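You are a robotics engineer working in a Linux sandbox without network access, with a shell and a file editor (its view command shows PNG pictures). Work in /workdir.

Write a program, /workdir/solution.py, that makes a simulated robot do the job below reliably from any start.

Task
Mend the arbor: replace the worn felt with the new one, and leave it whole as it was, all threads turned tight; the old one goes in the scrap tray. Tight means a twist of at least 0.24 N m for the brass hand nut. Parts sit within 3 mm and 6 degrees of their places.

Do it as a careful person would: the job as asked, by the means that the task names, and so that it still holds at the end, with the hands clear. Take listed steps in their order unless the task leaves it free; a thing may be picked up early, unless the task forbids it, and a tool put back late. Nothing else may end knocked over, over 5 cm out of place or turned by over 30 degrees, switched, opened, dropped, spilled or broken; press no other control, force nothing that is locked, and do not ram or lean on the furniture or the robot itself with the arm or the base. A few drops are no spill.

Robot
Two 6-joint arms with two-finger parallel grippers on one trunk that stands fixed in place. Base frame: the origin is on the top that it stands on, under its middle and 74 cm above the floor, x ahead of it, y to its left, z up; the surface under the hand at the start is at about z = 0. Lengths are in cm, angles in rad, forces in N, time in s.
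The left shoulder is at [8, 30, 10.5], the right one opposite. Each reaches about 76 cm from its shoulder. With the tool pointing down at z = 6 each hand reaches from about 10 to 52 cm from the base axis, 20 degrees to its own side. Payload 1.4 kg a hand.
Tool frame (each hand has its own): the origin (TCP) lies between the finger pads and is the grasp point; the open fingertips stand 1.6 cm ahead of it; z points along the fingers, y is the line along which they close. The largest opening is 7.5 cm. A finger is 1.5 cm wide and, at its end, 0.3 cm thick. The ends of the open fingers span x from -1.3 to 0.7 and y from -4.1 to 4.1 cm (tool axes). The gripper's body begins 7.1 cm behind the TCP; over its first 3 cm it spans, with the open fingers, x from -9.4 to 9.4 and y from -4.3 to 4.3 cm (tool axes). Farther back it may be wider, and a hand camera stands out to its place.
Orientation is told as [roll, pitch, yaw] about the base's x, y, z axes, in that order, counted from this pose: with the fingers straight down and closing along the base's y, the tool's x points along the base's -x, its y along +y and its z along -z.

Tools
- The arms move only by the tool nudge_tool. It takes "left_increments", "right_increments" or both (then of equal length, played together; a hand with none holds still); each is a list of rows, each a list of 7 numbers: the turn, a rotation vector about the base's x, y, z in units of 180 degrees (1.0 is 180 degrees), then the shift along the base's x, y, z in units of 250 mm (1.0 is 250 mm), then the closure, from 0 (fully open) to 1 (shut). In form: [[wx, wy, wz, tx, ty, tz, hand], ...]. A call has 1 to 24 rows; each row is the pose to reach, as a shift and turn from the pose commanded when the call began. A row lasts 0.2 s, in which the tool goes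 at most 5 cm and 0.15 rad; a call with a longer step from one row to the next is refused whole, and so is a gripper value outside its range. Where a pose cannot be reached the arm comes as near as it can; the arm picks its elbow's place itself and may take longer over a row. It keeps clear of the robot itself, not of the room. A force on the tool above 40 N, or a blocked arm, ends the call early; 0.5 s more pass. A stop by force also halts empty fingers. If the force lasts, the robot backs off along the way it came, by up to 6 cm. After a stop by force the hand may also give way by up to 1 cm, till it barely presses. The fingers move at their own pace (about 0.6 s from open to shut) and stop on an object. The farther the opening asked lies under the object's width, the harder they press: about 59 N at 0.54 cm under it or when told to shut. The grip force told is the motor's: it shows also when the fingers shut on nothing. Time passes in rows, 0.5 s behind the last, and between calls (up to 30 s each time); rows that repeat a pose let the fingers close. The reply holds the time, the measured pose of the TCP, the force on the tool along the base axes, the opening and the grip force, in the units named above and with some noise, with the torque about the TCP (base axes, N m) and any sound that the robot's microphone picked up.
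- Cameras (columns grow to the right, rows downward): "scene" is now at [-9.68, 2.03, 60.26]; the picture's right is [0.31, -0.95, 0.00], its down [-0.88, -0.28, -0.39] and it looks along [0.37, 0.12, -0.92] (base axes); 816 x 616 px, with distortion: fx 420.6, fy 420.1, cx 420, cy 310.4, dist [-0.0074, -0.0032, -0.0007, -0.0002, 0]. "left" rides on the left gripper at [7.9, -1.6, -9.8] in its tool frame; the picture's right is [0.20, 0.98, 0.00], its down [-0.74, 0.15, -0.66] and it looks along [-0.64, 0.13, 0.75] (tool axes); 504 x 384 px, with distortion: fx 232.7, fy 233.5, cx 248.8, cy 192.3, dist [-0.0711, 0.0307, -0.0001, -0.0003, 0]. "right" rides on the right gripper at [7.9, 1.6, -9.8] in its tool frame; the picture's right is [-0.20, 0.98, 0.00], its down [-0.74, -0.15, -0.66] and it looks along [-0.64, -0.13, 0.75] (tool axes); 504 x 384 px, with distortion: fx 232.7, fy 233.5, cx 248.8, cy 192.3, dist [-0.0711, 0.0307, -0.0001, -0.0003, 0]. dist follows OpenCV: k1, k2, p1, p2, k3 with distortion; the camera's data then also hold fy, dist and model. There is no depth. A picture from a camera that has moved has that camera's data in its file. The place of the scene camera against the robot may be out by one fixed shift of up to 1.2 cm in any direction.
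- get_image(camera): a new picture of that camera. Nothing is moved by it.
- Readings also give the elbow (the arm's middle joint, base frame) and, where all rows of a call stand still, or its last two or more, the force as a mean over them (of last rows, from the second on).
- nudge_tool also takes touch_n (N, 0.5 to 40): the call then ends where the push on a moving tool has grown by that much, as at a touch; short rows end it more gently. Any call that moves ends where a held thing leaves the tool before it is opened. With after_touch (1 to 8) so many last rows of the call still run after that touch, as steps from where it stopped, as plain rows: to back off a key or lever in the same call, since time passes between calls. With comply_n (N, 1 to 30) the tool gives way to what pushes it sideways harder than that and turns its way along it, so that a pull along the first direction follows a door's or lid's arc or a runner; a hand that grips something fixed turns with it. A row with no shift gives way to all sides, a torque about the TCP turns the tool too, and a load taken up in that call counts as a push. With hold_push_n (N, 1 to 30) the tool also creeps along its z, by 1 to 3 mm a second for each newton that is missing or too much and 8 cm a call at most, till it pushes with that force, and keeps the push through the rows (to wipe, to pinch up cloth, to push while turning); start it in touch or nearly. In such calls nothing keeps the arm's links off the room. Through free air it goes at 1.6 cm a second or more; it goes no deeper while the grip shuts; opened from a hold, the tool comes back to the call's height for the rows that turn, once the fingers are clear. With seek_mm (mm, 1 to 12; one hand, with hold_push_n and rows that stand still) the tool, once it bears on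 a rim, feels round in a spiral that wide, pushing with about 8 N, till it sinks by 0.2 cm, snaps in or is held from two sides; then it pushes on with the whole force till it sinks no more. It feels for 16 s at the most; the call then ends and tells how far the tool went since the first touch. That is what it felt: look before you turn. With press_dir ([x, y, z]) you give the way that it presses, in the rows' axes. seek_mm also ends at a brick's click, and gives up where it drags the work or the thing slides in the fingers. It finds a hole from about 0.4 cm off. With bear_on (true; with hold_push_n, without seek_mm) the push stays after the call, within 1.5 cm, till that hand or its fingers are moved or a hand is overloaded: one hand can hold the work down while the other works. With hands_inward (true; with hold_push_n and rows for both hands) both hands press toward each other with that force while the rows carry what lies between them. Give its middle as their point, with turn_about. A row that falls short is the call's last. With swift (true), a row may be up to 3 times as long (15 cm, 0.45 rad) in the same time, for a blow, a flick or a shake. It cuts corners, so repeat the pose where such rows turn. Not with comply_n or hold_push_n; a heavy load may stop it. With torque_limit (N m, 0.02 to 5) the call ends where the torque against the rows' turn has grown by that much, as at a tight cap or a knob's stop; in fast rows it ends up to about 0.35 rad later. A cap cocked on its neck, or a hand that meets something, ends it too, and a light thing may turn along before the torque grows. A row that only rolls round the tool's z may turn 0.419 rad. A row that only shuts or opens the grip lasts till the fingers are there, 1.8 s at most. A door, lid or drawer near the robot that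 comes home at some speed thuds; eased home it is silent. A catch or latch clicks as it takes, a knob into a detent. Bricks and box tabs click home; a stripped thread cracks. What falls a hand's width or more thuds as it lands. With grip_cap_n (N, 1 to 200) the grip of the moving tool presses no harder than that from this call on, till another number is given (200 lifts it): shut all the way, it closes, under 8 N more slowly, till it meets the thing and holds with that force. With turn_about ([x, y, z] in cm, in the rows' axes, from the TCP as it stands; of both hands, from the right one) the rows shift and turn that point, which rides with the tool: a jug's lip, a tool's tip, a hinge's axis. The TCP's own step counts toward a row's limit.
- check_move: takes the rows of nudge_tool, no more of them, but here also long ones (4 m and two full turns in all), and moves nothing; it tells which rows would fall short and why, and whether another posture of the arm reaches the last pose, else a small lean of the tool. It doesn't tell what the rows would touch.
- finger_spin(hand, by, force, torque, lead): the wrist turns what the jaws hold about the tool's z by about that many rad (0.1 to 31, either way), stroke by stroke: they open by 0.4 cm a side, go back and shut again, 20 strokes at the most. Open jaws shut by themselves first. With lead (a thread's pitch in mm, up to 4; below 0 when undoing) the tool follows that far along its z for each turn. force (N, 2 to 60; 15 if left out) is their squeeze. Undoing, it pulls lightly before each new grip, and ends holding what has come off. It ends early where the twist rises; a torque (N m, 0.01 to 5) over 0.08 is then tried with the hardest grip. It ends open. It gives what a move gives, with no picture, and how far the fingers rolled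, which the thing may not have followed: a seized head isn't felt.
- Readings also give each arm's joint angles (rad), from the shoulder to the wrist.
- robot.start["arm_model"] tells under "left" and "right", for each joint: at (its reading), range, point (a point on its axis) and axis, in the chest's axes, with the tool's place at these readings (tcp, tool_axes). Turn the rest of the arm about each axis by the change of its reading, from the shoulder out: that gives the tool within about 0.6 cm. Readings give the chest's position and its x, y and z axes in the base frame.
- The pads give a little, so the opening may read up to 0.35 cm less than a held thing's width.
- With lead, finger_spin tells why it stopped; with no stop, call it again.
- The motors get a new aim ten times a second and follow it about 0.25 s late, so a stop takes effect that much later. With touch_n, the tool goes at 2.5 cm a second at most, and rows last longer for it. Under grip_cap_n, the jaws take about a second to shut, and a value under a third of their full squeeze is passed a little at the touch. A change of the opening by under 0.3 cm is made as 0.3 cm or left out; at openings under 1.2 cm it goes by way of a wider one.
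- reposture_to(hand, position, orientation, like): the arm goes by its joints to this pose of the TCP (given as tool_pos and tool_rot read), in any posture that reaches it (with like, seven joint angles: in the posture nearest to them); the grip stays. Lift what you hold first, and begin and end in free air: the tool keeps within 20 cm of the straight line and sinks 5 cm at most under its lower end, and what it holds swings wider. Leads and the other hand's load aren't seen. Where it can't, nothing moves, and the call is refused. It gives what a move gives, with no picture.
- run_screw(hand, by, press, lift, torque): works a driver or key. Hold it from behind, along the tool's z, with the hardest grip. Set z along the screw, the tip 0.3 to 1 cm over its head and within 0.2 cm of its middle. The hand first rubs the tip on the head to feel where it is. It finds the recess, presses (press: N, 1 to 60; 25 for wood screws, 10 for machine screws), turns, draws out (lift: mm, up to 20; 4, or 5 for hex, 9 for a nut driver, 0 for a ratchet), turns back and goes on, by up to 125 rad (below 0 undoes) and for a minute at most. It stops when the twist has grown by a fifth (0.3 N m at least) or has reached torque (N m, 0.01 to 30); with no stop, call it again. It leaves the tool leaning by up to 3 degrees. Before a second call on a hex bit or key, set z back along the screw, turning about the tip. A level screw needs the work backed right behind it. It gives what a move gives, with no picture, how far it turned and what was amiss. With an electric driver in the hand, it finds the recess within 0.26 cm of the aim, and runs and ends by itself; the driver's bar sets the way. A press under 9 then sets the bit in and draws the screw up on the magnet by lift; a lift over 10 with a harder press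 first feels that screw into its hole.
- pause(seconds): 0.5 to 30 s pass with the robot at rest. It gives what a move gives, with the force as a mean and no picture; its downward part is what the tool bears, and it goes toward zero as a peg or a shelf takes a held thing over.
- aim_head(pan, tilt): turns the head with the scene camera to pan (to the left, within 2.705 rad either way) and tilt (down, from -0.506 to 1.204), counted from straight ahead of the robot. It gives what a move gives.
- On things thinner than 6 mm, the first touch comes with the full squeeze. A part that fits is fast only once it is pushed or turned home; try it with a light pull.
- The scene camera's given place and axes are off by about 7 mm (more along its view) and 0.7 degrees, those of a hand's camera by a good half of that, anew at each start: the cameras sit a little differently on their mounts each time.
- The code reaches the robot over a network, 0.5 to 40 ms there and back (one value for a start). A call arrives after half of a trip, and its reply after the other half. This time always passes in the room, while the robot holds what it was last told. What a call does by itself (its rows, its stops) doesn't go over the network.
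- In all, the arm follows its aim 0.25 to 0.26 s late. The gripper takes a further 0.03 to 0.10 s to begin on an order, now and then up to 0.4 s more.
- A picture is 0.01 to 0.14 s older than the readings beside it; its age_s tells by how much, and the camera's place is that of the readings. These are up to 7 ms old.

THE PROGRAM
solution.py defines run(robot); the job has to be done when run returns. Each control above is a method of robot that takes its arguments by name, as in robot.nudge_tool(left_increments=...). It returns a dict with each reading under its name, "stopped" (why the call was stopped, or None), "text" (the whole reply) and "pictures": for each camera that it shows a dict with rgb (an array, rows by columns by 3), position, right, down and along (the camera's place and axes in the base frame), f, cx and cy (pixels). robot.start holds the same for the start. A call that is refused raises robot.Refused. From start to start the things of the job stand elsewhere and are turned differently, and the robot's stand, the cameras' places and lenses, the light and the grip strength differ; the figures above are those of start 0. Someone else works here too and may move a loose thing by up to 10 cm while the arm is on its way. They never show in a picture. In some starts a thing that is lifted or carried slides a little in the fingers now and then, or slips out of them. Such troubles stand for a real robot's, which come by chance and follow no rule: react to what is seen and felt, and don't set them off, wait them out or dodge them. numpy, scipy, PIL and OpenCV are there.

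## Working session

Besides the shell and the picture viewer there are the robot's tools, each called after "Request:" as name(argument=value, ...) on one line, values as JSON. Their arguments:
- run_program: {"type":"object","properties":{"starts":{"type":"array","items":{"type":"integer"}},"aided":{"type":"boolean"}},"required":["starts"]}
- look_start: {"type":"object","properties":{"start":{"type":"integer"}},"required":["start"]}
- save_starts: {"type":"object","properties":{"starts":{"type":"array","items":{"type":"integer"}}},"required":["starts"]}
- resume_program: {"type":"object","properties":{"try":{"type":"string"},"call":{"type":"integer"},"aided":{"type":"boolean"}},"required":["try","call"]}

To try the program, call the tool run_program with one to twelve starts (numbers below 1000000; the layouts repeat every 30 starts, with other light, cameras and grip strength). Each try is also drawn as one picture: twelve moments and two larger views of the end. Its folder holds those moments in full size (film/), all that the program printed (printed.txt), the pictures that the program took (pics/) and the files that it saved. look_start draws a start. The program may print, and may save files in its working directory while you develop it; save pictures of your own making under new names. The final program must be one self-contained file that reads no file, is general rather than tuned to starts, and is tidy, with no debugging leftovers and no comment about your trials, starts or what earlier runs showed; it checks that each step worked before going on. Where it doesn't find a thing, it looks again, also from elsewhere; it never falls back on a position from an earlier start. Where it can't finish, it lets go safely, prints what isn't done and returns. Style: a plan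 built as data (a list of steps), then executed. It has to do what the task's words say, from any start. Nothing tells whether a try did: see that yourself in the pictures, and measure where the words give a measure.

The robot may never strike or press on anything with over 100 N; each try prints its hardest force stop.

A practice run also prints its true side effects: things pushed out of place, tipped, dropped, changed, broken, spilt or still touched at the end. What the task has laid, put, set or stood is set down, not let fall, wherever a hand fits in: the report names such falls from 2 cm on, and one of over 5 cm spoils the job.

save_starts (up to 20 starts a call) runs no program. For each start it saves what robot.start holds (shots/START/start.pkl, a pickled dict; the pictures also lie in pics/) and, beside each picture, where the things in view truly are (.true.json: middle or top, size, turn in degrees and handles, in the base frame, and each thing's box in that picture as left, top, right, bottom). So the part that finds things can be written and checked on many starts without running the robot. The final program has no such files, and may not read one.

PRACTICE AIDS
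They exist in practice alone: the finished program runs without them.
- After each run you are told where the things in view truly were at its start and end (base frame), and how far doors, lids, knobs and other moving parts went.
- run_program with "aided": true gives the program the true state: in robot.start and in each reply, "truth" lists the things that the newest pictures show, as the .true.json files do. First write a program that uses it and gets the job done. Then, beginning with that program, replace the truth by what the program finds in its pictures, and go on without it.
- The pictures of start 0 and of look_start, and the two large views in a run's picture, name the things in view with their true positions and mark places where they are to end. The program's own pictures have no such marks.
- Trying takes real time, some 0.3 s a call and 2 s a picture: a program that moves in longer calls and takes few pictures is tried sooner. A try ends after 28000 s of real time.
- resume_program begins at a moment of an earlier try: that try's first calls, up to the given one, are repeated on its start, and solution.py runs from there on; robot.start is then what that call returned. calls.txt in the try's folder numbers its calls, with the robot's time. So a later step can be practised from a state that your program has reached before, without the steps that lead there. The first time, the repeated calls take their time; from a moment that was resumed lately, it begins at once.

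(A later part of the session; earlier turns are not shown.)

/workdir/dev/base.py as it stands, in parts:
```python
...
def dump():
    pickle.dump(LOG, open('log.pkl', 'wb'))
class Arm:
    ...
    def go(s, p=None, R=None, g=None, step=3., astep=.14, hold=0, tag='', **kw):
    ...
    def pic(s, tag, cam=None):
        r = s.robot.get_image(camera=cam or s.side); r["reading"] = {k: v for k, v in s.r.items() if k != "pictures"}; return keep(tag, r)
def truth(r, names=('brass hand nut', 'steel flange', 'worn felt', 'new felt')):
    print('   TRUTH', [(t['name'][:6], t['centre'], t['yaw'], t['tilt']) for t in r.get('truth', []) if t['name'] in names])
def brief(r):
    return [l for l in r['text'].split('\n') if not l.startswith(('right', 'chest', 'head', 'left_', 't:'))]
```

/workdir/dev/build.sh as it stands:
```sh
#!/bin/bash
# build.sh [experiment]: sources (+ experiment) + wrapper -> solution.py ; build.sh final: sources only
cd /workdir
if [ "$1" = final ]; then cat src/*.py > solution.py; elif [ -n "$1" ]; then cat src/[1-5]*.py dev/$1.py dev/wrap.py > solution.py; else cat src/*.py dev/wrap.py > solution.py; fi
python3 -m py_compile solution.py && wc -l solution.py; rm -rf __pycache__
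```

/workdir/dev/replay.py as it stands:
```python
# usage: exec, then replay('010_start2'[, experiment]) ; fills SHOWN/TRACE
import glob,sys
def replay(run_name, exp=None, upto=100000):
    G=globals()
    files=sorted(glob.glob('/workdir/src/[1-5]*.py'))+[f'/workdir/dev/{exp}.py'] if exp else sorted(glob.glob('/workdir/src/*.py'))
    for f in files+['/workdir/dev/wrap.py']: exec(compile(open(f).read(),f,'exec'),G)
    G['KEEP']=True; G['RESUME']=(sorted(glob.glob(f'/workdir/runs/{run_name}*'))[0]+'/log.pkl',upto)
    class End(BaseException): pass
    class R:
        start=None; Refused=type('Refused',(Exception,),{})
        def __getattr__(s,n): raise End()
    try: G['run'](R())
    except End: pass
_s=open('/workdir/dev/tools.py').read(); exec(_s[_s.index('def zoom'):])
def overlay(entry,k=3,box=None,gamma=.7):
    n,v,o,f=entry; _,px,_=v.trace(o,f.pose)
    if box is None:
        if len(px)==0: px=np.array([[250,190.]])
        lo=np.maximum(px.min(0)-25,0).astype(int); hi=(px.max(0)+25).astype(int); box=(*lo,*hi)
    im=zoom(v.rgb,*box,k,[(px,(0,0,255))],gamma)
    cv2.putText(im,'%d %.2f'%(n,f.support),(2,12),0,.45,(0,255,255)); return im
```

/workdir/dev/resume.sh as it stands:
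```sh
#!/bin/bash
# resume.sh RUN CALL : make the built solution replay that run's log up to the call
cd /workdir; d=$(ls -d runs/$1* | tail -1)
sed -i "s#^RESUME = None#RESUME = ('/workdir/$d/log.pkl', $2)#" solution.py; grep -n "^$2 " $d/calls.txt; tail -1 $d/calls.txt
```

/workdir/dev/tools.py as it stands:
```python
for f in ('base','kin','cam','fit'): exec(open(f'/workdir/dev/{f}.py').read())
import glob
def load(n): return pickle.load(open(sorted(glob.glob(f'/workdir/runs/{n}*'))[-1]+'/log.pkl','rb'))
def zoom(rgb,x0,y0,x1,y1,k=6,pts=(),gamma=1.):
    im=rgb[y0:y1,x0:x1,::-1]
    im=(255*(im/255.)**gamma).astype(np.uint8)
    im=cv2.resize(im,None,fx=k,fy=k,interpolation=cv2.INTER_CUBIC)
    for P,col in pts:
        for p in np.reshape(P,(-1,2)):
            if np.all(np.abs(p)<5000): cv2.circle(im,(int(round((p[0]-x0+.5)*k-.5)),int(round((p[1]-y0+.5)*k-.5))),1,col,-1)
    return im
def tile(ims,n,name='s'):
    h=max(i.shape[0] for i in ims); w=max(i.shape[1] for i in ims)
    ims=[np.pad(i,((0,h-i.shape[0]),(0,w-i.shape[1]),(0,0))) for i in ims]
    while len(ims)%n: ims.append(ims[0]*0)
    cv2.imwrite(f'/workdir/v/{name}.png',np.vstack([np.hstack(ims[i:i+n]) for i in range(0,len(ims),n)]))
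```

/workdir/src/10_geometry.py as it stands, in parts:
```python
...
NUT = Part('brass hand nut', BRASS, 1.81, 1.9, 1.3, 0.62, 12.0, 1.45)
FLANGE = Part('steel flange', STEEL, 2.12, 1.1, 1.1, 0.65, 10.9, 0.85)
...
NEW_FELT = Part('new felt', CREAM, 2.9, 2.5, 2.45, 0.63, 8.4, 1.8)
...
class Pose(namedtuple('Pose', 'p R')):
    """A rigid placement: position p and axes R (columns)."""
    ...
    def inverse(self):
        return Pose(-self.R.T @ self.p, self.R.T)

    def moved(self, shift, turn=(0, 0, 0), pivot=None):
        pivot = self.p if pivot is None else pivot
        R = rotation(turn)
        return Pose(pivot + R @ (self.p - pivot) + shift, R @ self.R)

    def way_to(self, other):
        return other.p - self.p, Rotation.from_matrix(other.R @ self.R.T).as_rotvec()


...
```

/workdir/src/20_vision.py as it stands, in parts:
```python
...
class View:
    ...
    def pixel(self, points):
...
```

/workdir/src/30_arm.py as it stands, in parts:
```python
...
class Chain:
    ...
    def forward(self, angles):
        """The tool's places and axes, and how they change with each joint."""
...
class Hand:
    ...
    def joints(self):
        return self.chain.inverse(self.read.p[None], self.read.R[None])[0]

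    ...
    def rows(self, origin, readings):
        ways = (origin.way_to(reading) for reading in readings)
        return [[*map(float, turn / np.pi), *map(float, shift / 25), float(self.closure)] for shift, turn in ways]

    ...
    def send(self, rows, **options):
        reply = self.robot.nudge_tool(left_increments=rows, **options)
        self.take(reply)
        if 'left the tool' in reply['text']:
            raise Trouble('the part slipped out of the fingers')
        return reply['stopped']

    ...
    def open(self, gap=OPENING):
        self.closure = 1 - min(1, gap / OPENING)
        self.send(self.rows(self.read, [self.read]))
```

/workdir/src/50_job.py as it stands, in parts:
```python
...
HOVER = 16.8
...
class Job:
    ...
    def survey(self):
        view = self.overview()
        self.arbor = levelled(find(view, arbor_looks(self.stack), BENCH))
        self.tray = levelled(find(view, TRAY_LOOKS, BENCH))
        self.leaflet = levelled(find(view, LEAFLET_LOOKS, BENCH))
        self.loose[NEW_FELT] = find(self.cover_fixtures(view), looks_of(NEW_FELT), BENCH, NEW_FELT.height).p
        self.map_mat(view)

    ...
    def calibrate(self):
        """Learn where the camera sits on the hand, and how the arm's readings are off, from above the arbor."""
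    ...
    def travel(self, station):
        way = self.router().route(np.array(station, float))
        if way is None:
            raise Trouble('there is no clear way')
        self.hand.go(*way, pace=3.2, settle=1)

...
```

```bash
cd /workdir; grep -A200 '#189 ' runs/012_start2/trace.txt | cut -c1-200 | grep -v 'landing\|find\| pic left$'
```

```text
    #189 t288 n1 d [0. 0. 0.] w0.00 -> [25.4  18.62  2.35] yaw-0.421 F [2.9, -1.5, -0.1] Mz 0.05 gap 5.07
   #190 t299 n6 d [-0.07  0.04  5.4 ] w0.00 -> [25.4  18.71  7.46] yaw-0.417 F [-0.2, -1.1, -2.6] Mz 0.04 gap 4.95
   #191 pic left [('new f', [25.5, 18.8, 6.3], 0)]
   grasp [-0.15  0.   -0.2 ] tilt[0. 0.] [(0.5, 66)]
 travel (18.09,6.14,17.10,0)
   #192 t302 n9 d [ -6.35 -12.09   9.89] w-0.72 -> [19.07  6.59 17.56] yaw-1.141 F [1.6, -1.2, 0.7] Mz -0.04 gap 4.95
   #193 pic left [('new f', [19.0, 6.8, 16.2], 0)]
   grasp [-0.15  0.   -0.2 ] tilt[0. 0.] [(0.44, 66)]
   arbor [-0.04  0.01  0.04] tilt[ 0.1 -0.1] [(0.97, 160)] tool [18.02  6.15 17.31]
   #194 t303 n2 d [-0.    0.08 -1.27] w-0.00 -> [19.04  6.63 16.26] yaw-1.145 F [3.3, -5.2, 2.9] Mz 0.06 gap 4.95
   #195 pic left [('new f', [19.0, 6.9, 14.9], 1)]
   grasp [-0.15  0.   -0.2 ] tilt[0. 0.] [(0.47, 66)]
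   arbor [-0.02 -0.02  0.02] tilt[-0.1 -0.1] [(0.97, 152)] tool [17.96  6.2  15.98]
 steer = [17.98  6.22 16.02] tilt[0.1 0.1]
  #196 t305 n7 d [ 0.01 -0.01 -1.  ] w0.00 -> [19.04  6.68 15.81] yaw-1.147 F [0.7, -1.1, 5.2] Mz 0.01 gap 4.95
  #197 pic left [('new f', [19.0, 7.0, 14.5], 1)]
  #198 t308 n13 d [ 0.03 -0.06 -4.97] w0.00 -> [19.04  6.68 11.04] yaw-1.147 F [1.6, -3.4, 6.8] Mz 0.05 gap 5.69
 let_go
   #199 t309 n1 d [0. 0. 0.] w0.00 -> [19.05  6.65 10.61] yaw-1.145 F [0.5, -3.0, 3.1] Mz 0.04 gap 7.22
  #200 t311 n5 d [-0.04  0.08  6.46] w-0.00 -> [19.11  6.74 16.88] yaw-1.146 F [-0.8, 2.6, -2.8] Mz -0.02 gap 7.22
   #201 pic left [('new f', [19.0, 7.0, 9.7], 0)]
  arbor [-0.03  0.06  0.02] tilt[ 0.1 -0.1] [(0.9, 223)] tool [18.04  6.29 16.63]
slip_on steel flange
 pick_up steel flange
   #202 t311 n1 d [0. 0. 0.] w0.00 -> [19.13  6.73 16.88] yaw-1.147 F [0.2, 0.5, 0.0] Mz -0.01 gap 7.49
  travel [15.5  19.5   7.5   0.76]
    #204 t315 n14 d [-2.23 13.51 -9.16] w1.03 -> [16.82 20.2   7.68] yaw-0.124 F [0.6, -0.7, 0.8] Mz -0.03 gap 7.49
    #206 t317 n5 d [ 0.13  0.08 -4.81] w0.00 -> [16.95 20.25  2.95] yaw-0.115 F [0.9, -2.6, 1.3] Mz 0.04 gap 7.49
  steer = [15.36 19.48  2.82] tilt[0. 0.]
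   #208 t318 n2 d [-0.07 -0.06 -1.2 ] w-0.01 -> [16.88 20.28  1.78] yaw-0.122 F [2.3, -2.4, 1.5] Mz 0.08 gap 7.49
  grip steel flange [-0.15  0.    0.75] tilt[0. 0.]
    #209 t320 n1 d [0. 0. 0.] w0.00 -> [16.81 20.32  1.68] yaw-0.126 F [-1.8, -0.6, -0.1] Mz 0.08 gap 4.13
   #210 t322 n7 d [-0.08  0.05  6.04] w0.00 -> [16.76 20.31  7.42] yaw-0.126 F [0.4, 1.1, -3.1] Mz -0.05 gap 4.13
   #211 pic left [('steel', [16.8, 20.4, 6.3], 0)]
   grasp [-0.24  0.01  0.77] tilt[ 0.7 -0.2] [(0.91, 68)]
 travel (18.09,6.14,17.10,0)
   #212 t326 n14 d [  2.28 -13.69   9.91] w-1.02 -> [19.09  6.57 17.43] yaw-1.143 F [-1.4, 1.7, -2.4] Mz 0.0 gap 4.13
   #213 pic left [('steel', [19.0, 6.9, 16.0], 0)]
   grasp [-0.29  0.02  0.84] tilt[ 1.3 -0.2] [(0.96, 68)]
   arbor [-0.02  0.04  0.03] tilt[ 0. -0.] [(0.94, 179)] tool [18.04  6.13 17.18]
   #214 t327 n2 d [-0.07  0.26 -1.52] w-0.00 -> [19.    6.75 16.1 ] yaw-1.140 F [0.5, -1.0, 0.2] Mz 0.05 gap 4.13
   #215 pic left [('steel', [18.8, 7.1, 14.7], 2)]
   grasp [-0.29  0.03  0.84] tilt[ 1.3 -0.3] [(0.93, 68)]
   arbor [0.01 0.06 0.03] tilt[0.1 0. ] [(0.9, 172)] tool [17.93  6.32 15.85]
   #216 t328 n1 d [ 0.05  0.11 -0.17] w-0.00 -> [19.05  6.97 15.76] yaw-1.147 F [-3.2, 4.7, -3.6] Mz 0.1 gap 4.13
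   #217 pic left [('steel', [18.9, 7.2, 14.4], 2)]
   grasp [-0.3   0.03  0.86] tilt[ 1.4 -0.4] [(0.96, 68)]
   arbor [-0.01  0.17  0.01] tilt[ 0.1 -0.1] [(0.89, 169)] tool [17.98  6.54 15.53]
   #218 t329 n1 d [-0.02 -0.03  0.15] w0.01 -> [19.05  6.86 15.79] yaw-1.141 F [1.8, -1.8, -1.0] Mz -0.05 gap 4.13
   grasp [-0.31  0.04  0.87] tilt[ 1.6 -0.4] [(0.94, 68)]
   arbor [0.   0.07 0.02] tilt[ 0.1 -0. ] [(0.91, 171)] tool [17.98  6.45 15.56]
   #220 t329 n1 d [-0.01 -0.    0.14] w-0.00 -> [19.03  6.84 15.9 ] yaw-1.143 F [0.3, 0.1, -1.4] Mz 0.03 gap 4.13
   #221 pic left [('steel', [18.9, 7.1, 14.5], 2)]
   grasp [-0.32  0.04  0.88] tilt[ 1.7 -0.4] [(0.93, 69)]
   arbor [-0.02  0.1   0.04] tilt[ 0.1 -0.1] [(0.93, 171)] tool [17.97  6.41 15.67]
   #222 t330 n1 d [-0.02  0.06  0.06] w0.00 -> [19.02  6.89 16.11] yaw-1.143 F [0.2, 0.4, -1.6] Mz -0.01 gap 4.13
   #223 pic left [('steel', [18.9, 7.2, 14.7], 2)]
   grasp [-0.32  0.04  0.88] tilt[ 1.7 -0.4] [(0.9, 69)]
   arbor [-0.04  0.12  0.03] tilt[ 0.1 -0.1] [(0.93, 172)] tool [17.94  6.43 15.89]
   #224 t331 n1 d [-0.02  0.04 -0.17] w0.00 -> [19.    6.98 16.02] yaw-1.142 F [-4.3, 4.8, -4.6] Mz 0.06 gap 4.13
 steer = [17.92  6.48 15.73] tilt[-1.3  1.5]
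  #225 t333 n7 d [ 0.01 -0.01 -1.  ] w0.00 -> [18.99  6.88 15.35] yaw-1.143 F [0.7, -2.3, 2.8] Mz -0.02 gap 4.13
  #226 pic left [('steel', [18.8, 7.2, 14.0], 2)]
  #227 t335 n6 d [ 0.02 -0.03 -2.33] w0.00 -> [18.92  7.   14.69] yaw-1.141 F [0.5, -1.7, 13.8] Mz 0.01 gap 4.06
 let_go
   #228 t336 n1 d [0. 0. 0.] w0.00 -> [18.95  6.99 13.08] yaw-1.140 F [-0.2, -0.5, 2.4] Mz 0.0 gap 5.66
  #229 t337 n3 d [-0.03  0.05  3.97] w-0.00 -> [19.06  7.05 16.73] yaw-1.142 F [-0.8, 3.0, -2.3] Mz 0.05 gap 5.66
   #230 pic left [('steel', [18.7, 7.4, 13.4], 47)]
  arbor [-0.05  0.07  0.04] tilt[ 0.1 -0. ] [(0.66, 303)] tool [17.97  6.6  16.5 ]
pick_up brass hand nut
  #231 t338 n1 d [0. 0. 0.] w0.00 -> [18.95  7.08 16.72] yaw-1.141 F [-1.0, 1.6, -1.2] Mz -0.03 gap 7.49
 travel [26.   -1.5   7.5   0.95]
   #233 t341 n10 d [ 7.83 -8.24 -8.89] w1.04 -> [26.7  -1.2   7.94] yaw-0.100 F [-0.6, -0.2, -1.0] Mz -0.05 gap 7.49
   #235 t342 n4 d [ 0.03  0.22 -3.81] w-0.00 -> [26.77 -1.14  4.3 ] yaw-0.096 F [0.4, -0.3, 0.2] Mz 0.01 gap 7.49
   #237 t343 n1 d [-0.09  0.14 -0.18] w-0.00 -> [26.59 -0.88  3.95] yaw-0.098 F [-4.1, 5.2, -0.8] Mz -0.03 gap 7.49
   #239 t344 n1 d [ 0.01 -0.12  0.17] w-0.00 -> [26.75 -0.99  4.08] yaw-0.098 F [0.3, 0.4, -0.6] Mz 0.04 gap 7.49
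   #241 t345 n1 d [-0.1  -0.01  0.07] w-0.00 -> [26.72 -1.    4.11] yaw-0.103 F [3.3, -4.3, -0.3] Mz 0.04 gap 7.49
 steer = [25.77 -1.31  3.85] tilt[0. 0.]
  #242 t346 n3 d [-0.12 -0.03 -1.79] w0.00 -> [26.59 -1.08  2.52] yaw-0.104 F [-1.6, 0.5, 2.0] Mz -0.02 gap 7.49
 grip brass hand nut [-0.15  0.    0.15] tilt[0. 0.]
   #243 t349 n1 d [0. 0. 0.] w0.00 -> [26.49 -1.05  2.29] yaw-0.101 F [1.3, -1.7, -0.6] Mz -0.06 gap 3.55
  #244 t350 n6 d [-0.05  0.06  5.54] w-0.00 -> [26.51 -0.92  7.23] yaw-0.101 F [-0.3, 0.4, -2.6] Mz -0.01 gap 3.55
  #245 pic left [('brass', [26.9, -0.4, 5.9], 1)]
  grasp [-0.21 -0.    0.14] tilt[0.1 0.1] [(0.94, 62)]
travel (18.09,6.14,16.80,1.45)
  #246 t353 n8 d [-7.56  7.69  9.88] w0.41 -> [19.08  6.79 17.47] yaw0.311 F [1.0, -2.7, 0.9] Mz -0.03 gap 3.55
  #247 pic left [('new f', [19.0, 7.0, 9.6], 0), ('steel', [17.6, 7.7, 13.0], 90), ('brass', [19.3, 7.2, 16.2], 1)]
  grasp [-0.25  0.    0.19] tilt[0.2 0.1] [(0.85, 62)]
  arbor [-0.01  0.02 -0.07] tilt[ 0.1 -0.2] [(0.68, 260)] tool [18.25  6.19 17.21]
  #248 t354 n2 d [-0.37 -0.17 -1.49] w-0.00 -> [18.76  6.51 16.68] yaw0.307 F [2.8, -0.4, 5.7] Mz -0.06 gap 3.55
  #249 pic left [('new f', [19.0, 7.0, 9.6], 1), ('steel', [17.5, 7.5, 12.9], 92), ('brass', [19.0, 6.9, 15.5], 2)]
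  grasp [-0.25  0.01  0.19] tilt[-0.2  0.1] [(0.9, 62)]
  arbor [-0.04 -0.03 -0.1 ] tilt[ 0.1 -0.1] [(0.7, 237)] tool [17.91  5.91 16.43]
  #250 t355 n1 d [-0.08  0.07 -0.75] w0.00 -> [18.72  6.51 16.57] yaw0.309 F [2.1, -0.9, 8.6] Mz -0.06 gap 3.55
  #251 pic left [('steel', [17.4, 7.5, 12.8], 92), ('brass', [18.9, 6.9, 15.4], 2)]
  grasp [-0.26  0.01  0.2 ] tilt[-0.   0.1] [(0.89, 63)]
  arbor [-0.04  0.   -0.11] tilt[ 0.1 -0. ] [(0.74, 234)] tool [17.87  5.91 16.28]
  #252 t356 n1 d [-0.02  0.12 -0.6 ] w-0.00 -> [18.68  6.48 16.48] yaw0.306 F [0.7, 1.0, 10.4] Mz -0.03 gap 3.55
  #253 pic left [('steel', [17.4, 7.5, 12.7], 92), ('brass', [18.9, 6.8, 15.3], 2)]
  grasp [-0.27  0.02  0.21] tilt[0.  0.1] [(0.95, 63)]
  arbor [-0.04  0.06 -0.14] tilt[ 0.  -0.2] [(0.72, 232)] tool [17.85  5.9  16.2 ]
  #254 t356 n1 d [-0.02  0.15 -0.54] w0.00 -> [18.69  6.47 16.41] yaw0.309 F [1.9, 0.2, 13.2] Mz -0.07 gap 3.55
  #255 pic left [('brass', [18.9, 6.8, 15.3], 1)]
  grasp [-0.27  0.02  0.21] tilt[-0.   0.1] [(0.92, 63)]
  arbor [-0.01  0.07 -0.18] tilt[ 0.  -0.2] [(0.7, 233)] tool [17.85  5.87 16.12]
  #256 t357 n1 d [-0.    0.17 -0.51] w-0.00 -> [18.64  6.46 16.34] yaw0.307 F [4.3, -0.7, 16.9] Mz -0.05 gap 3.55
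  #257 pic left [('new f', [19.0, 7.0, 9.5], 1), ('steel', [17.3, 7.5, 12.7], 93), ('brass', [18.9, 6.8, 15.2], 2)]
  grasp [-0.26  0.02  0.21] tilt[-0.   0.1] [(0.94, 63)]
  arbor [ 0.    0.09 -0.22] tilt[-0.2 -0.3] [(0.73, 233)] tool [17.8   5.86 16.07]
  #258 t358 n1 d [ 0.01  0.17 -0.49] w-0.00 -> [18.58  6.45 16.28] yaw0.309 F [3.0, 2.9, 18.4] Mz -0.12 gap 3.55
steer = [17.81  6.04 15.58] tilt[0.2 0.4]
 #259 t360 n7 d [ 0.01 -0.01 -1.  ] w0.00 -> [18.47  6.56 16.06] yaw0.312 F [2.3, 0.3, 24.8] Mz -0.06 gap 3.55
 #260 pic left [('new f', [19.0, 7.0, 9.5], 2), ('steel', [17.3, 7.4, 12.6], 93), ('brass', [18.8, 6.8, 15.2], 2)]
turn_nut -2.90
  #261 t365 n21 d [ 0.38 -0.02 -0.01] w-2.90 -> [18.95  4.4  13.48] yaw-2.616 F [-1.5, -4.9, 5.7] Mz 0.17 gap 3.47 heard: thud
 #262 pic left [('new f', [19.0, 7.0, 9.6], 0), ('steel', [8.1, 10.7, 1.6], 151), ('brass', [18.3, 4.5, 12.6], 70)]
nut_comes_off
  #263 t366 n3 d [-0.    0.01  0.6 ] w0.00 -> [18.8   4.78 13.54] yaw-2.618 F [-1.6, -2.7, 0.8] Mz 0.06 gap 3.47
  #264 t367 n2 d [ 0.   -0.01 -0.6 ] w0.00 -> [18.81  4.73 13.49] yaw-2.620 F [0.2, -5.3, 6.1] Mz 0.04 gap 3.47
nut_comes_off = False
 #265 pic left [('steel', [7.7, 11.6, 0.6], 180), ('brass', [18.2, 4.9, 12.6], 70)]
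```

```bash
cd /workdir; python3 - <<'E'
exec(open('/workdir/dev/replay.py').read())
replay('012_start2','x1')
S=[e for e in SHOWN]
def pick(n,k=0): return [e for e in S if e[0]==n][k]
ims=[overlay(pick(n,k),5,(185,105,315,235)) for n,k in ((152,0),(211,0),(223,0),(245,0),(191,0),(149,0))]
tile(ims,3)
E
```

```text
calls 266 real 12 cpu 13 troubles []
```

View /workdir/v/s.png

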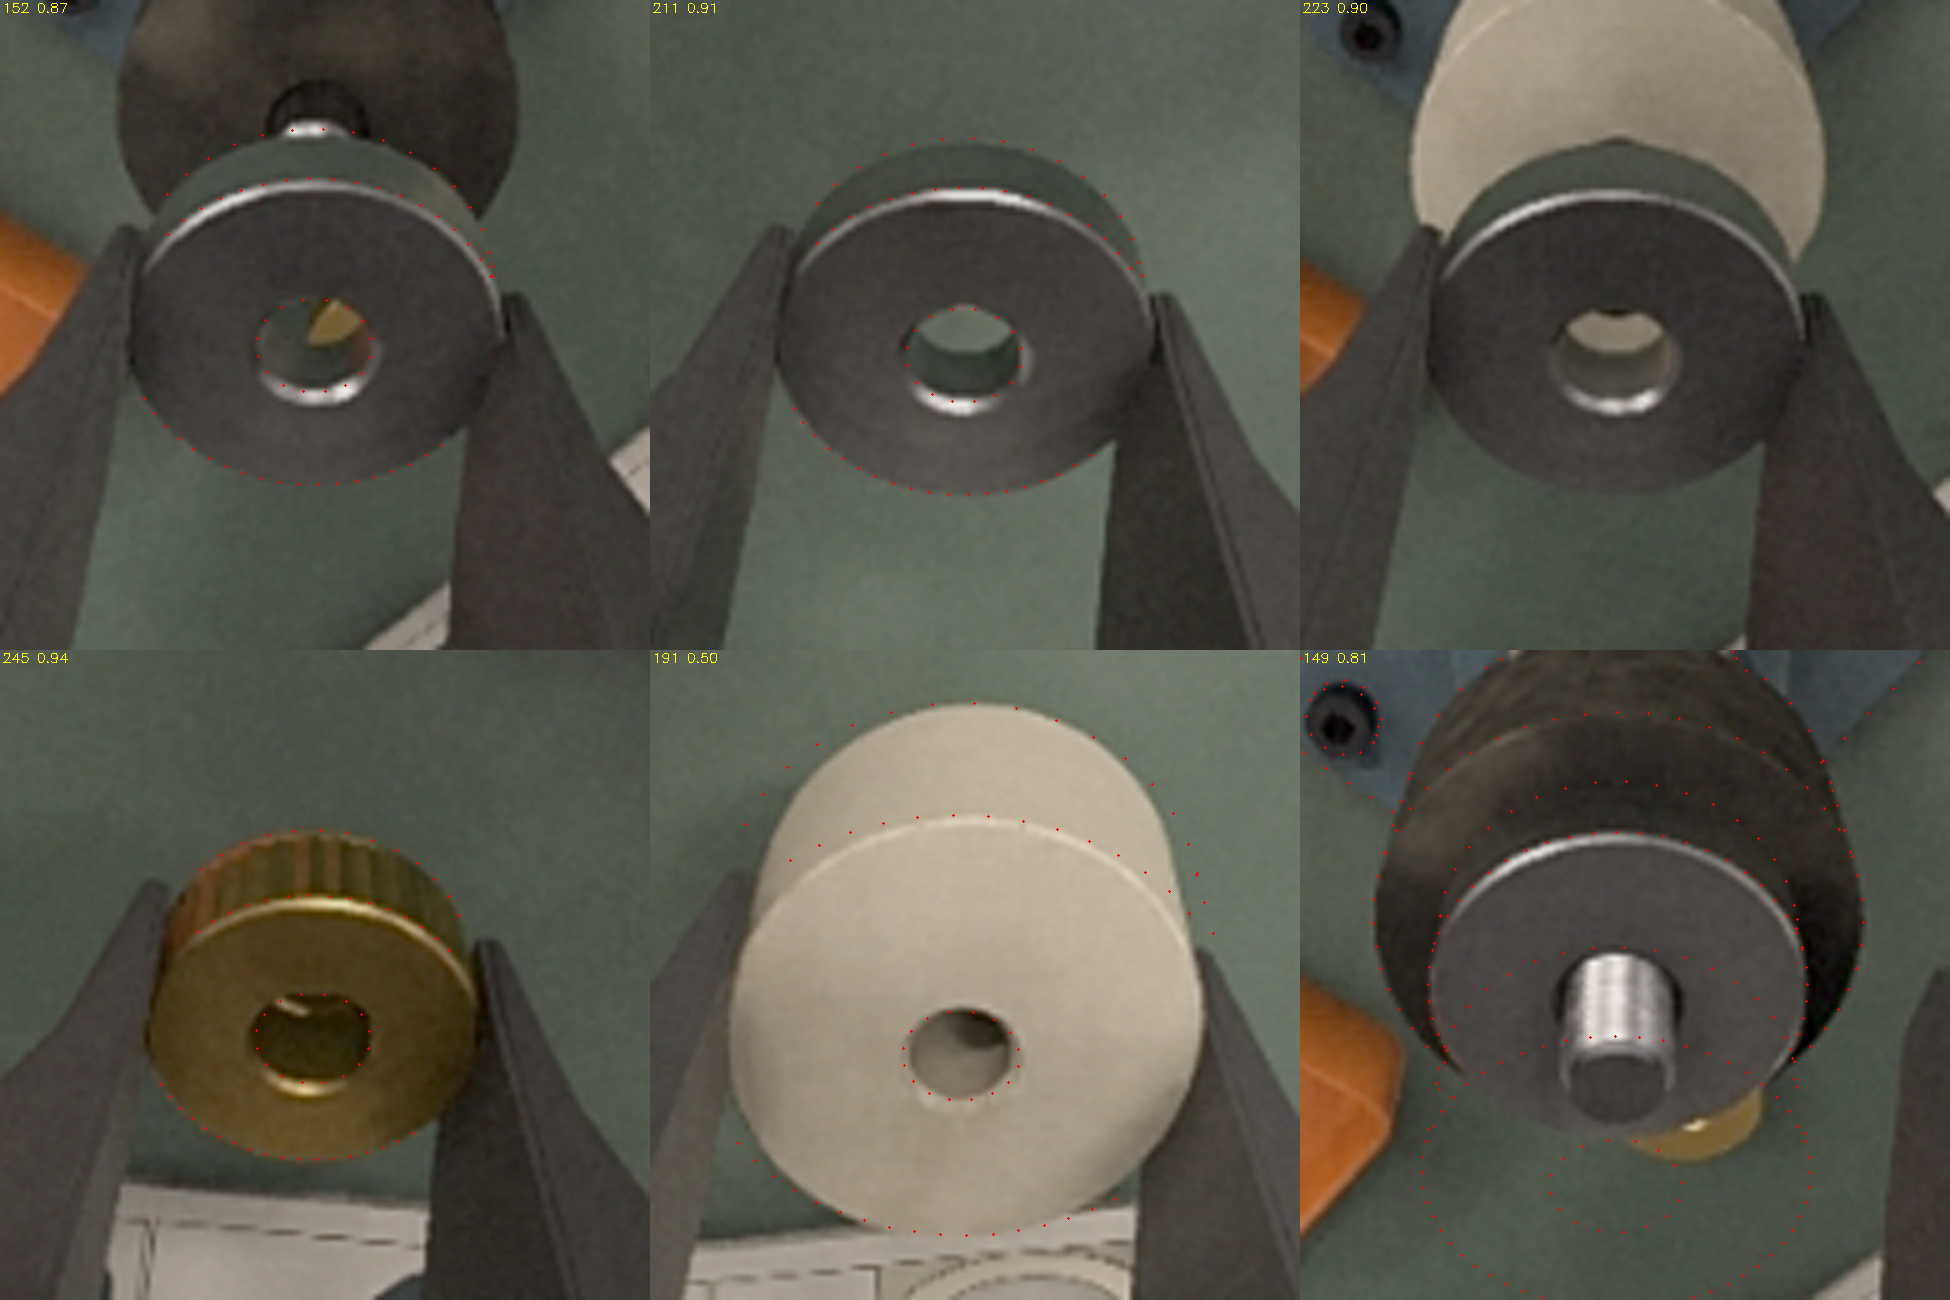

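```bash
cd /workdir; cat > dev/e8.py <<'E'
def run(robot):
    L = Arm(robot, 'left'); L.g = 1
    t = time.time()
    r = L.go(hold=3, hold_push_n=6, seek_mm=5, tag='seek'); print(brief(r)); truth(L.pic('a'))
    L.cp, L.cR = L.p, L.R
    r = L.go(hold=1, tag='still'); truth(L.pic('a'))
    r = L.go(L.cp + [0, 0, .5], tag='up'); truth(L.pic('a'))
    dump()
E
cat dev/base.py dev/kin.py dev/e8.py > solution.py
```

```text
(no output)
```

Request:
resume_program(try="012_start2", call=224, aided=true)

```text
start 2: the program ran to its end; ended at 338 s after 6 calls; force stops 0; side effects: pa flange is still touched; picture: runs/013_start2/film.png
truly, at the start (base frame, cm): new felt middle [25.6, 18.8, 1.3], turned -44.0 degrees; steel flange middle [19.0, 7.0, 11.5], turned -90.0 degrees; brass hand nut middle [19.0, 7.0, 12.9], turned -90.0 degrees; worn felt middle [19.0, 7.0, 9.7], turned -90.0 degrees; tray top [15.0, -10.0, 0.4], turned -90.0 degrees; gauge holder middle [23.0, 50.0, 2.4], turned -90.0 degrees; black clamp knob middle [9.0, 45.0, 1.1], turned 90.0 degrees; leaflet middle [45.6, 4.5, 13.3], turned -90.0 degrees; blue gauge arm middle [10.4, 53.0, 1.2], turned -86.0 degrees; scrap tray middle [15.0, -10.0, 1.5], turned -90.0 degrees; leaflet middle [41.9, 68.0, 13.3], turned -90.0 degrees; granite gauge stand middle [18.0, 68.0, 9.1], turned -90.0 degrees
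truly, at the end (base frame, cm): new felt middle [19.0, 7.0, 9.7], turned -85.0 degrees; steel flange middle [19.0, 7.1, 13.3], turned -79.0 degrees; brass hand nut middle [26.9, -0.5, 1.0], turned 34.0 degrees; worn felt middle [15.2, -9.6, 1.7], turned -105.0 degrees; tray top [15.0, -10.0, 0.4], turned -90.0 degrees; scrap tray middle [15.0, -10.0, 1.5], turned -90.0 degrees; leaflet middle [45.6, 4.5, 13.3], turned -90.0 degrees; black clamp knob middle [9.0, 45.0, 1.1], turned 90.0 degrees
seek t 336.0 p [19.07  6.79 14.59] dp [ 0.09 -0.19 -1.41] rot [  0.17  -1.72 -65.37] dR [-1.7  -0.97  0.  ] F [-0.7, -0.5, 1.0] M [0.06, -0.02, -0.03] gap 4.06 22.0 stop stopped in row 4 (left hand): it sank and bears again, or is held from two sides; the commanded pose is now the measured one
["left joints allow a turn about the tool's z of: [2.094, -2.269]", 'the left tool went since the first touch: [0.06, -0.08, -0.78]', 'stopped in row 4 (left hand): it sank and bears again, or is held from two sides; the commanded pose is now the measured one']
   TRUTH [('new fe', [19.0, 7.0, 9.7], -85.0, 0), ('steel ', [19.0, 7.1, 13.3], -79.0, 19), ('brass ', [26.9, -0.5, 1.0], 34.0, 0), ('worn f', [15.2, -9.6, 1.7], -105.0, 0)]
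still t 337.0 p [19.07  6.78 14.59] dp [ 0.   -0.01  0.  ] rot [  0.17  -1.72 -65.37] dR [0. 0. 0.] F [-0.1, -0.2, 1.4] M [0.04, -0.01, 0.0] gap 4.06 22.2 stop None
   TRUTH [('new fe', [19.0, 7.0, 9.7], -85.0, 0), ('steel ', [19.0, 7.1, 13.3], -79.0, 19), ('brass ', [26.9, -0.5, 1.0], 34.0, 0), ('worn f', [15.2, -9.6, 1.7], -105.0, 0)]
up t 337.8 p [18.99  6.81 14.63] dp [-0.08  0.02 -0.46] rot [  0.17  -1.09 -65.49] dR [ 0.57  0.26 -0.11] F [0.8, -0.5, -2.5] M [0.0, -0.02, -0.06] gap 4.06 21.7 stop None
   TRUTH [('new fe', [19.0, 7.0, 9.7], -85.0, 0), ('steel ', [19.0, 7.1, 13.3], -79.0, 19), ('brass ', [26.9, -0.5, 1.0], 34.0, 0), ('worn f', [15.2, -9.6, 1.7], -105.0, 0)]
```

```bash
cd /workdir; cat > dev/x2.py <<'E'


def run(robot):
    job = Job(robot); hand = job.hand
    job.survey(); job.calibrate()
    job.travel([*job.arbor.p[:2], HOVER, 0])
    rng = np.random.default_rng(1)
    cmd = hand.read; base = cmd
    pattern = np.array([1, 1, -1, 1, 1, 1.])
    for name, amps in (('none', [0, 0]), ('a', [.012, -.009, .007, -.005, .003, 0]), ('b', [.012, .012, -.009, -.009, .006, .006, -.004, -.004, .002, 0]), ('c', [.02, -.017, .014, -.012, .01, -.008, .006, -.004, 0]), ('d', [.006, -.005, .004, -.003, .002, 0])):
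        errs = []
        for k in range(8):
            goal = base.moved(rng.uniform(-.4, .4, 3) - [0, 0, .3])
            q = hand.chain.inverse(goal.p[None], goal.R[None])[0]
            P = [Pose(*p) for p in zip(*hand.chain.forward(q + np.array(amps)[:, None] * pattern)[:2])]
            hand.send(hand.rows(cmd, P)); cmd = goal
            d, w = goal.way_to(hand.read); errs.append(np.r_[d, np.degrees(w), np.degrees(hand.joints[0] - q[0])])
        print(name, 'mean', np.mean(errs, 0)[:6], 'sd', np.std(errs, 0))
E
dev/build.sh x2; dev/resume.sh 010 9
```

```text
1089 solution.py
9:9 15.0 s get_image
170 257.9 s check_move
```

Request:
resume_program(try="010_start2", call=9)

```text
start 2: the program ran to its end; ended at 96 s after 41 calls; force stops 0; side effects: none; picture: runs/014_start2/film.png
truly, at the start (base frame, cm): new felt middle [25.6, 18.8, 1.3], turned -44.0 degrees; steel flange middle [19.0, 7.0, 11.5], turned -90.0 degrees; brass hand nut middle [19.0, 7.0, 12.9], turned -90.0 degrees; worn felt middle [19.0, 7.0, 9.7], turned -90.0 degrees; tray top [15.0, -10.0, 0.4], turned -90.0 degrees; gauge holder middle [23.0, 50.0, 2.4], turned -90.0 degrees; black clamp knob middle [9.0, 45.0, 1.1], turned 90.0 degrees; leaflet middle [45.6, 4.5, 13.3], turned -90.0 degrees; blue gauge arm middle [10.4, 53.0, 1.2], turned -86.0 degrees; scrap tray middle [15.0, -10.0, 1.5], turned -90.0 degrees; leaflet middle [41.9, 68.0, 13.3], turned -90.0 degrees; granite gauge stand middle [18.0, 68.0, 9.1], turned -90.0 degrees
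truly, at the end (base frame, cm): new felt middle [25.6, 18.8, 1.3], turned -44.0 degrees; steel flange middle [19.0, 7.0, 11.5], turned -90.0 degrees; brass hand nut middle [19.0, 7.0, 12.9], turned -90.0 degrees; worn felt middle [19.0, 7.0, 9.7], turned -90.0 degrees; tray top [15.0, -10.0, 0.4], turned -90.0 degrees; scrap tray middle [15.0, -10.0, 1.5], turned -90.0 degrees; leaflet middle [45.6, 4.5, 13.3], turned -90.0 degrees; black clamp knob middle [9.0, 45.0, 1.1], turned 90.0 degrees
none mean [ 0.12  0.   -0.03  0.1  -0.01  0.22] sd [0.07 0.05 0.05 0.13 0.09 0.05 0.12 0.24 0.21 0.12 0.04 0.16]
a mean [ 0.11 -0.01 -0.    0.25 -0.15  0.44] sd [0.04 0.05 0.02 0.11 0.09 0.11 0.08 0.17 0.19 0.13 0.09 0.11]
b mean [ 0.1   0.03 -0.03  0.24 -0.19  0.47] sd [0.02 0.03 0.03 0.12 0.17 0.07 0.07 0.13 0.15 0.17 0.15 0.09]
c mean [ 0.1   0.05 -0.03  0.29 -0.17  0.51] sd [0.03 0.03 0.03 0.08 0.12 0.05 0.08 0.11 0.1  0.09 0.09 0.07]
d mean [ 0.07  0.02 -0.04  0.29 -0.27  0.63] sd [0.04 0.05 0.04 0.12 0.07 0.1  0.11 0.17 0.11 0.1  0.04 0.09]
calls 51 real 52 cpu 4 troubles []
```

```bash
cd /workdir; cat > dev/a7.py <<'E'
exec(open('/workdir/dev/replay.py').read())
replay('012_start2','x1')
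def pick(n,k=0): return [e for e in SHOWN if e[0]==n][k]
ims=[]
for n,part in ((211,FLANGE),(223,FLANGE),(207,FLANGE),(245,NUT),(241,NUT),(186,NEW_FELT)):
    _,v,o,f=pick(n)
    c=v.pixel(f.pose([0,0,-.3])).round().astype(int); h=48 if part is not NEW_FELT else 60
    k=640//(2*h)
    im=zoom(v.rgb,c[0]-h,c[1]-h,c[0]+h,c[1]+h,k,gamma=.6)
    ims.append(im)
tile(ims,3)
E
python3 dev/a7.py
```

```text
calls 266 real 12 cpu 13 troubles []Traceback (most recent call last):
  File "/workdir/dev/a7.py", line 6, in <module>
    _,v,o,f=pick(n)
            ~~~~^^^
  File "/workdir/dev/a7.py", line 3, in pick
    def pick(n,k=0): return [e for e in SHOWN if e[0]==n][k]
                            ~~~~~~~~~~~~~~~~~~~~~~~~~~~~~^^^
IndexError: list index out of range
```

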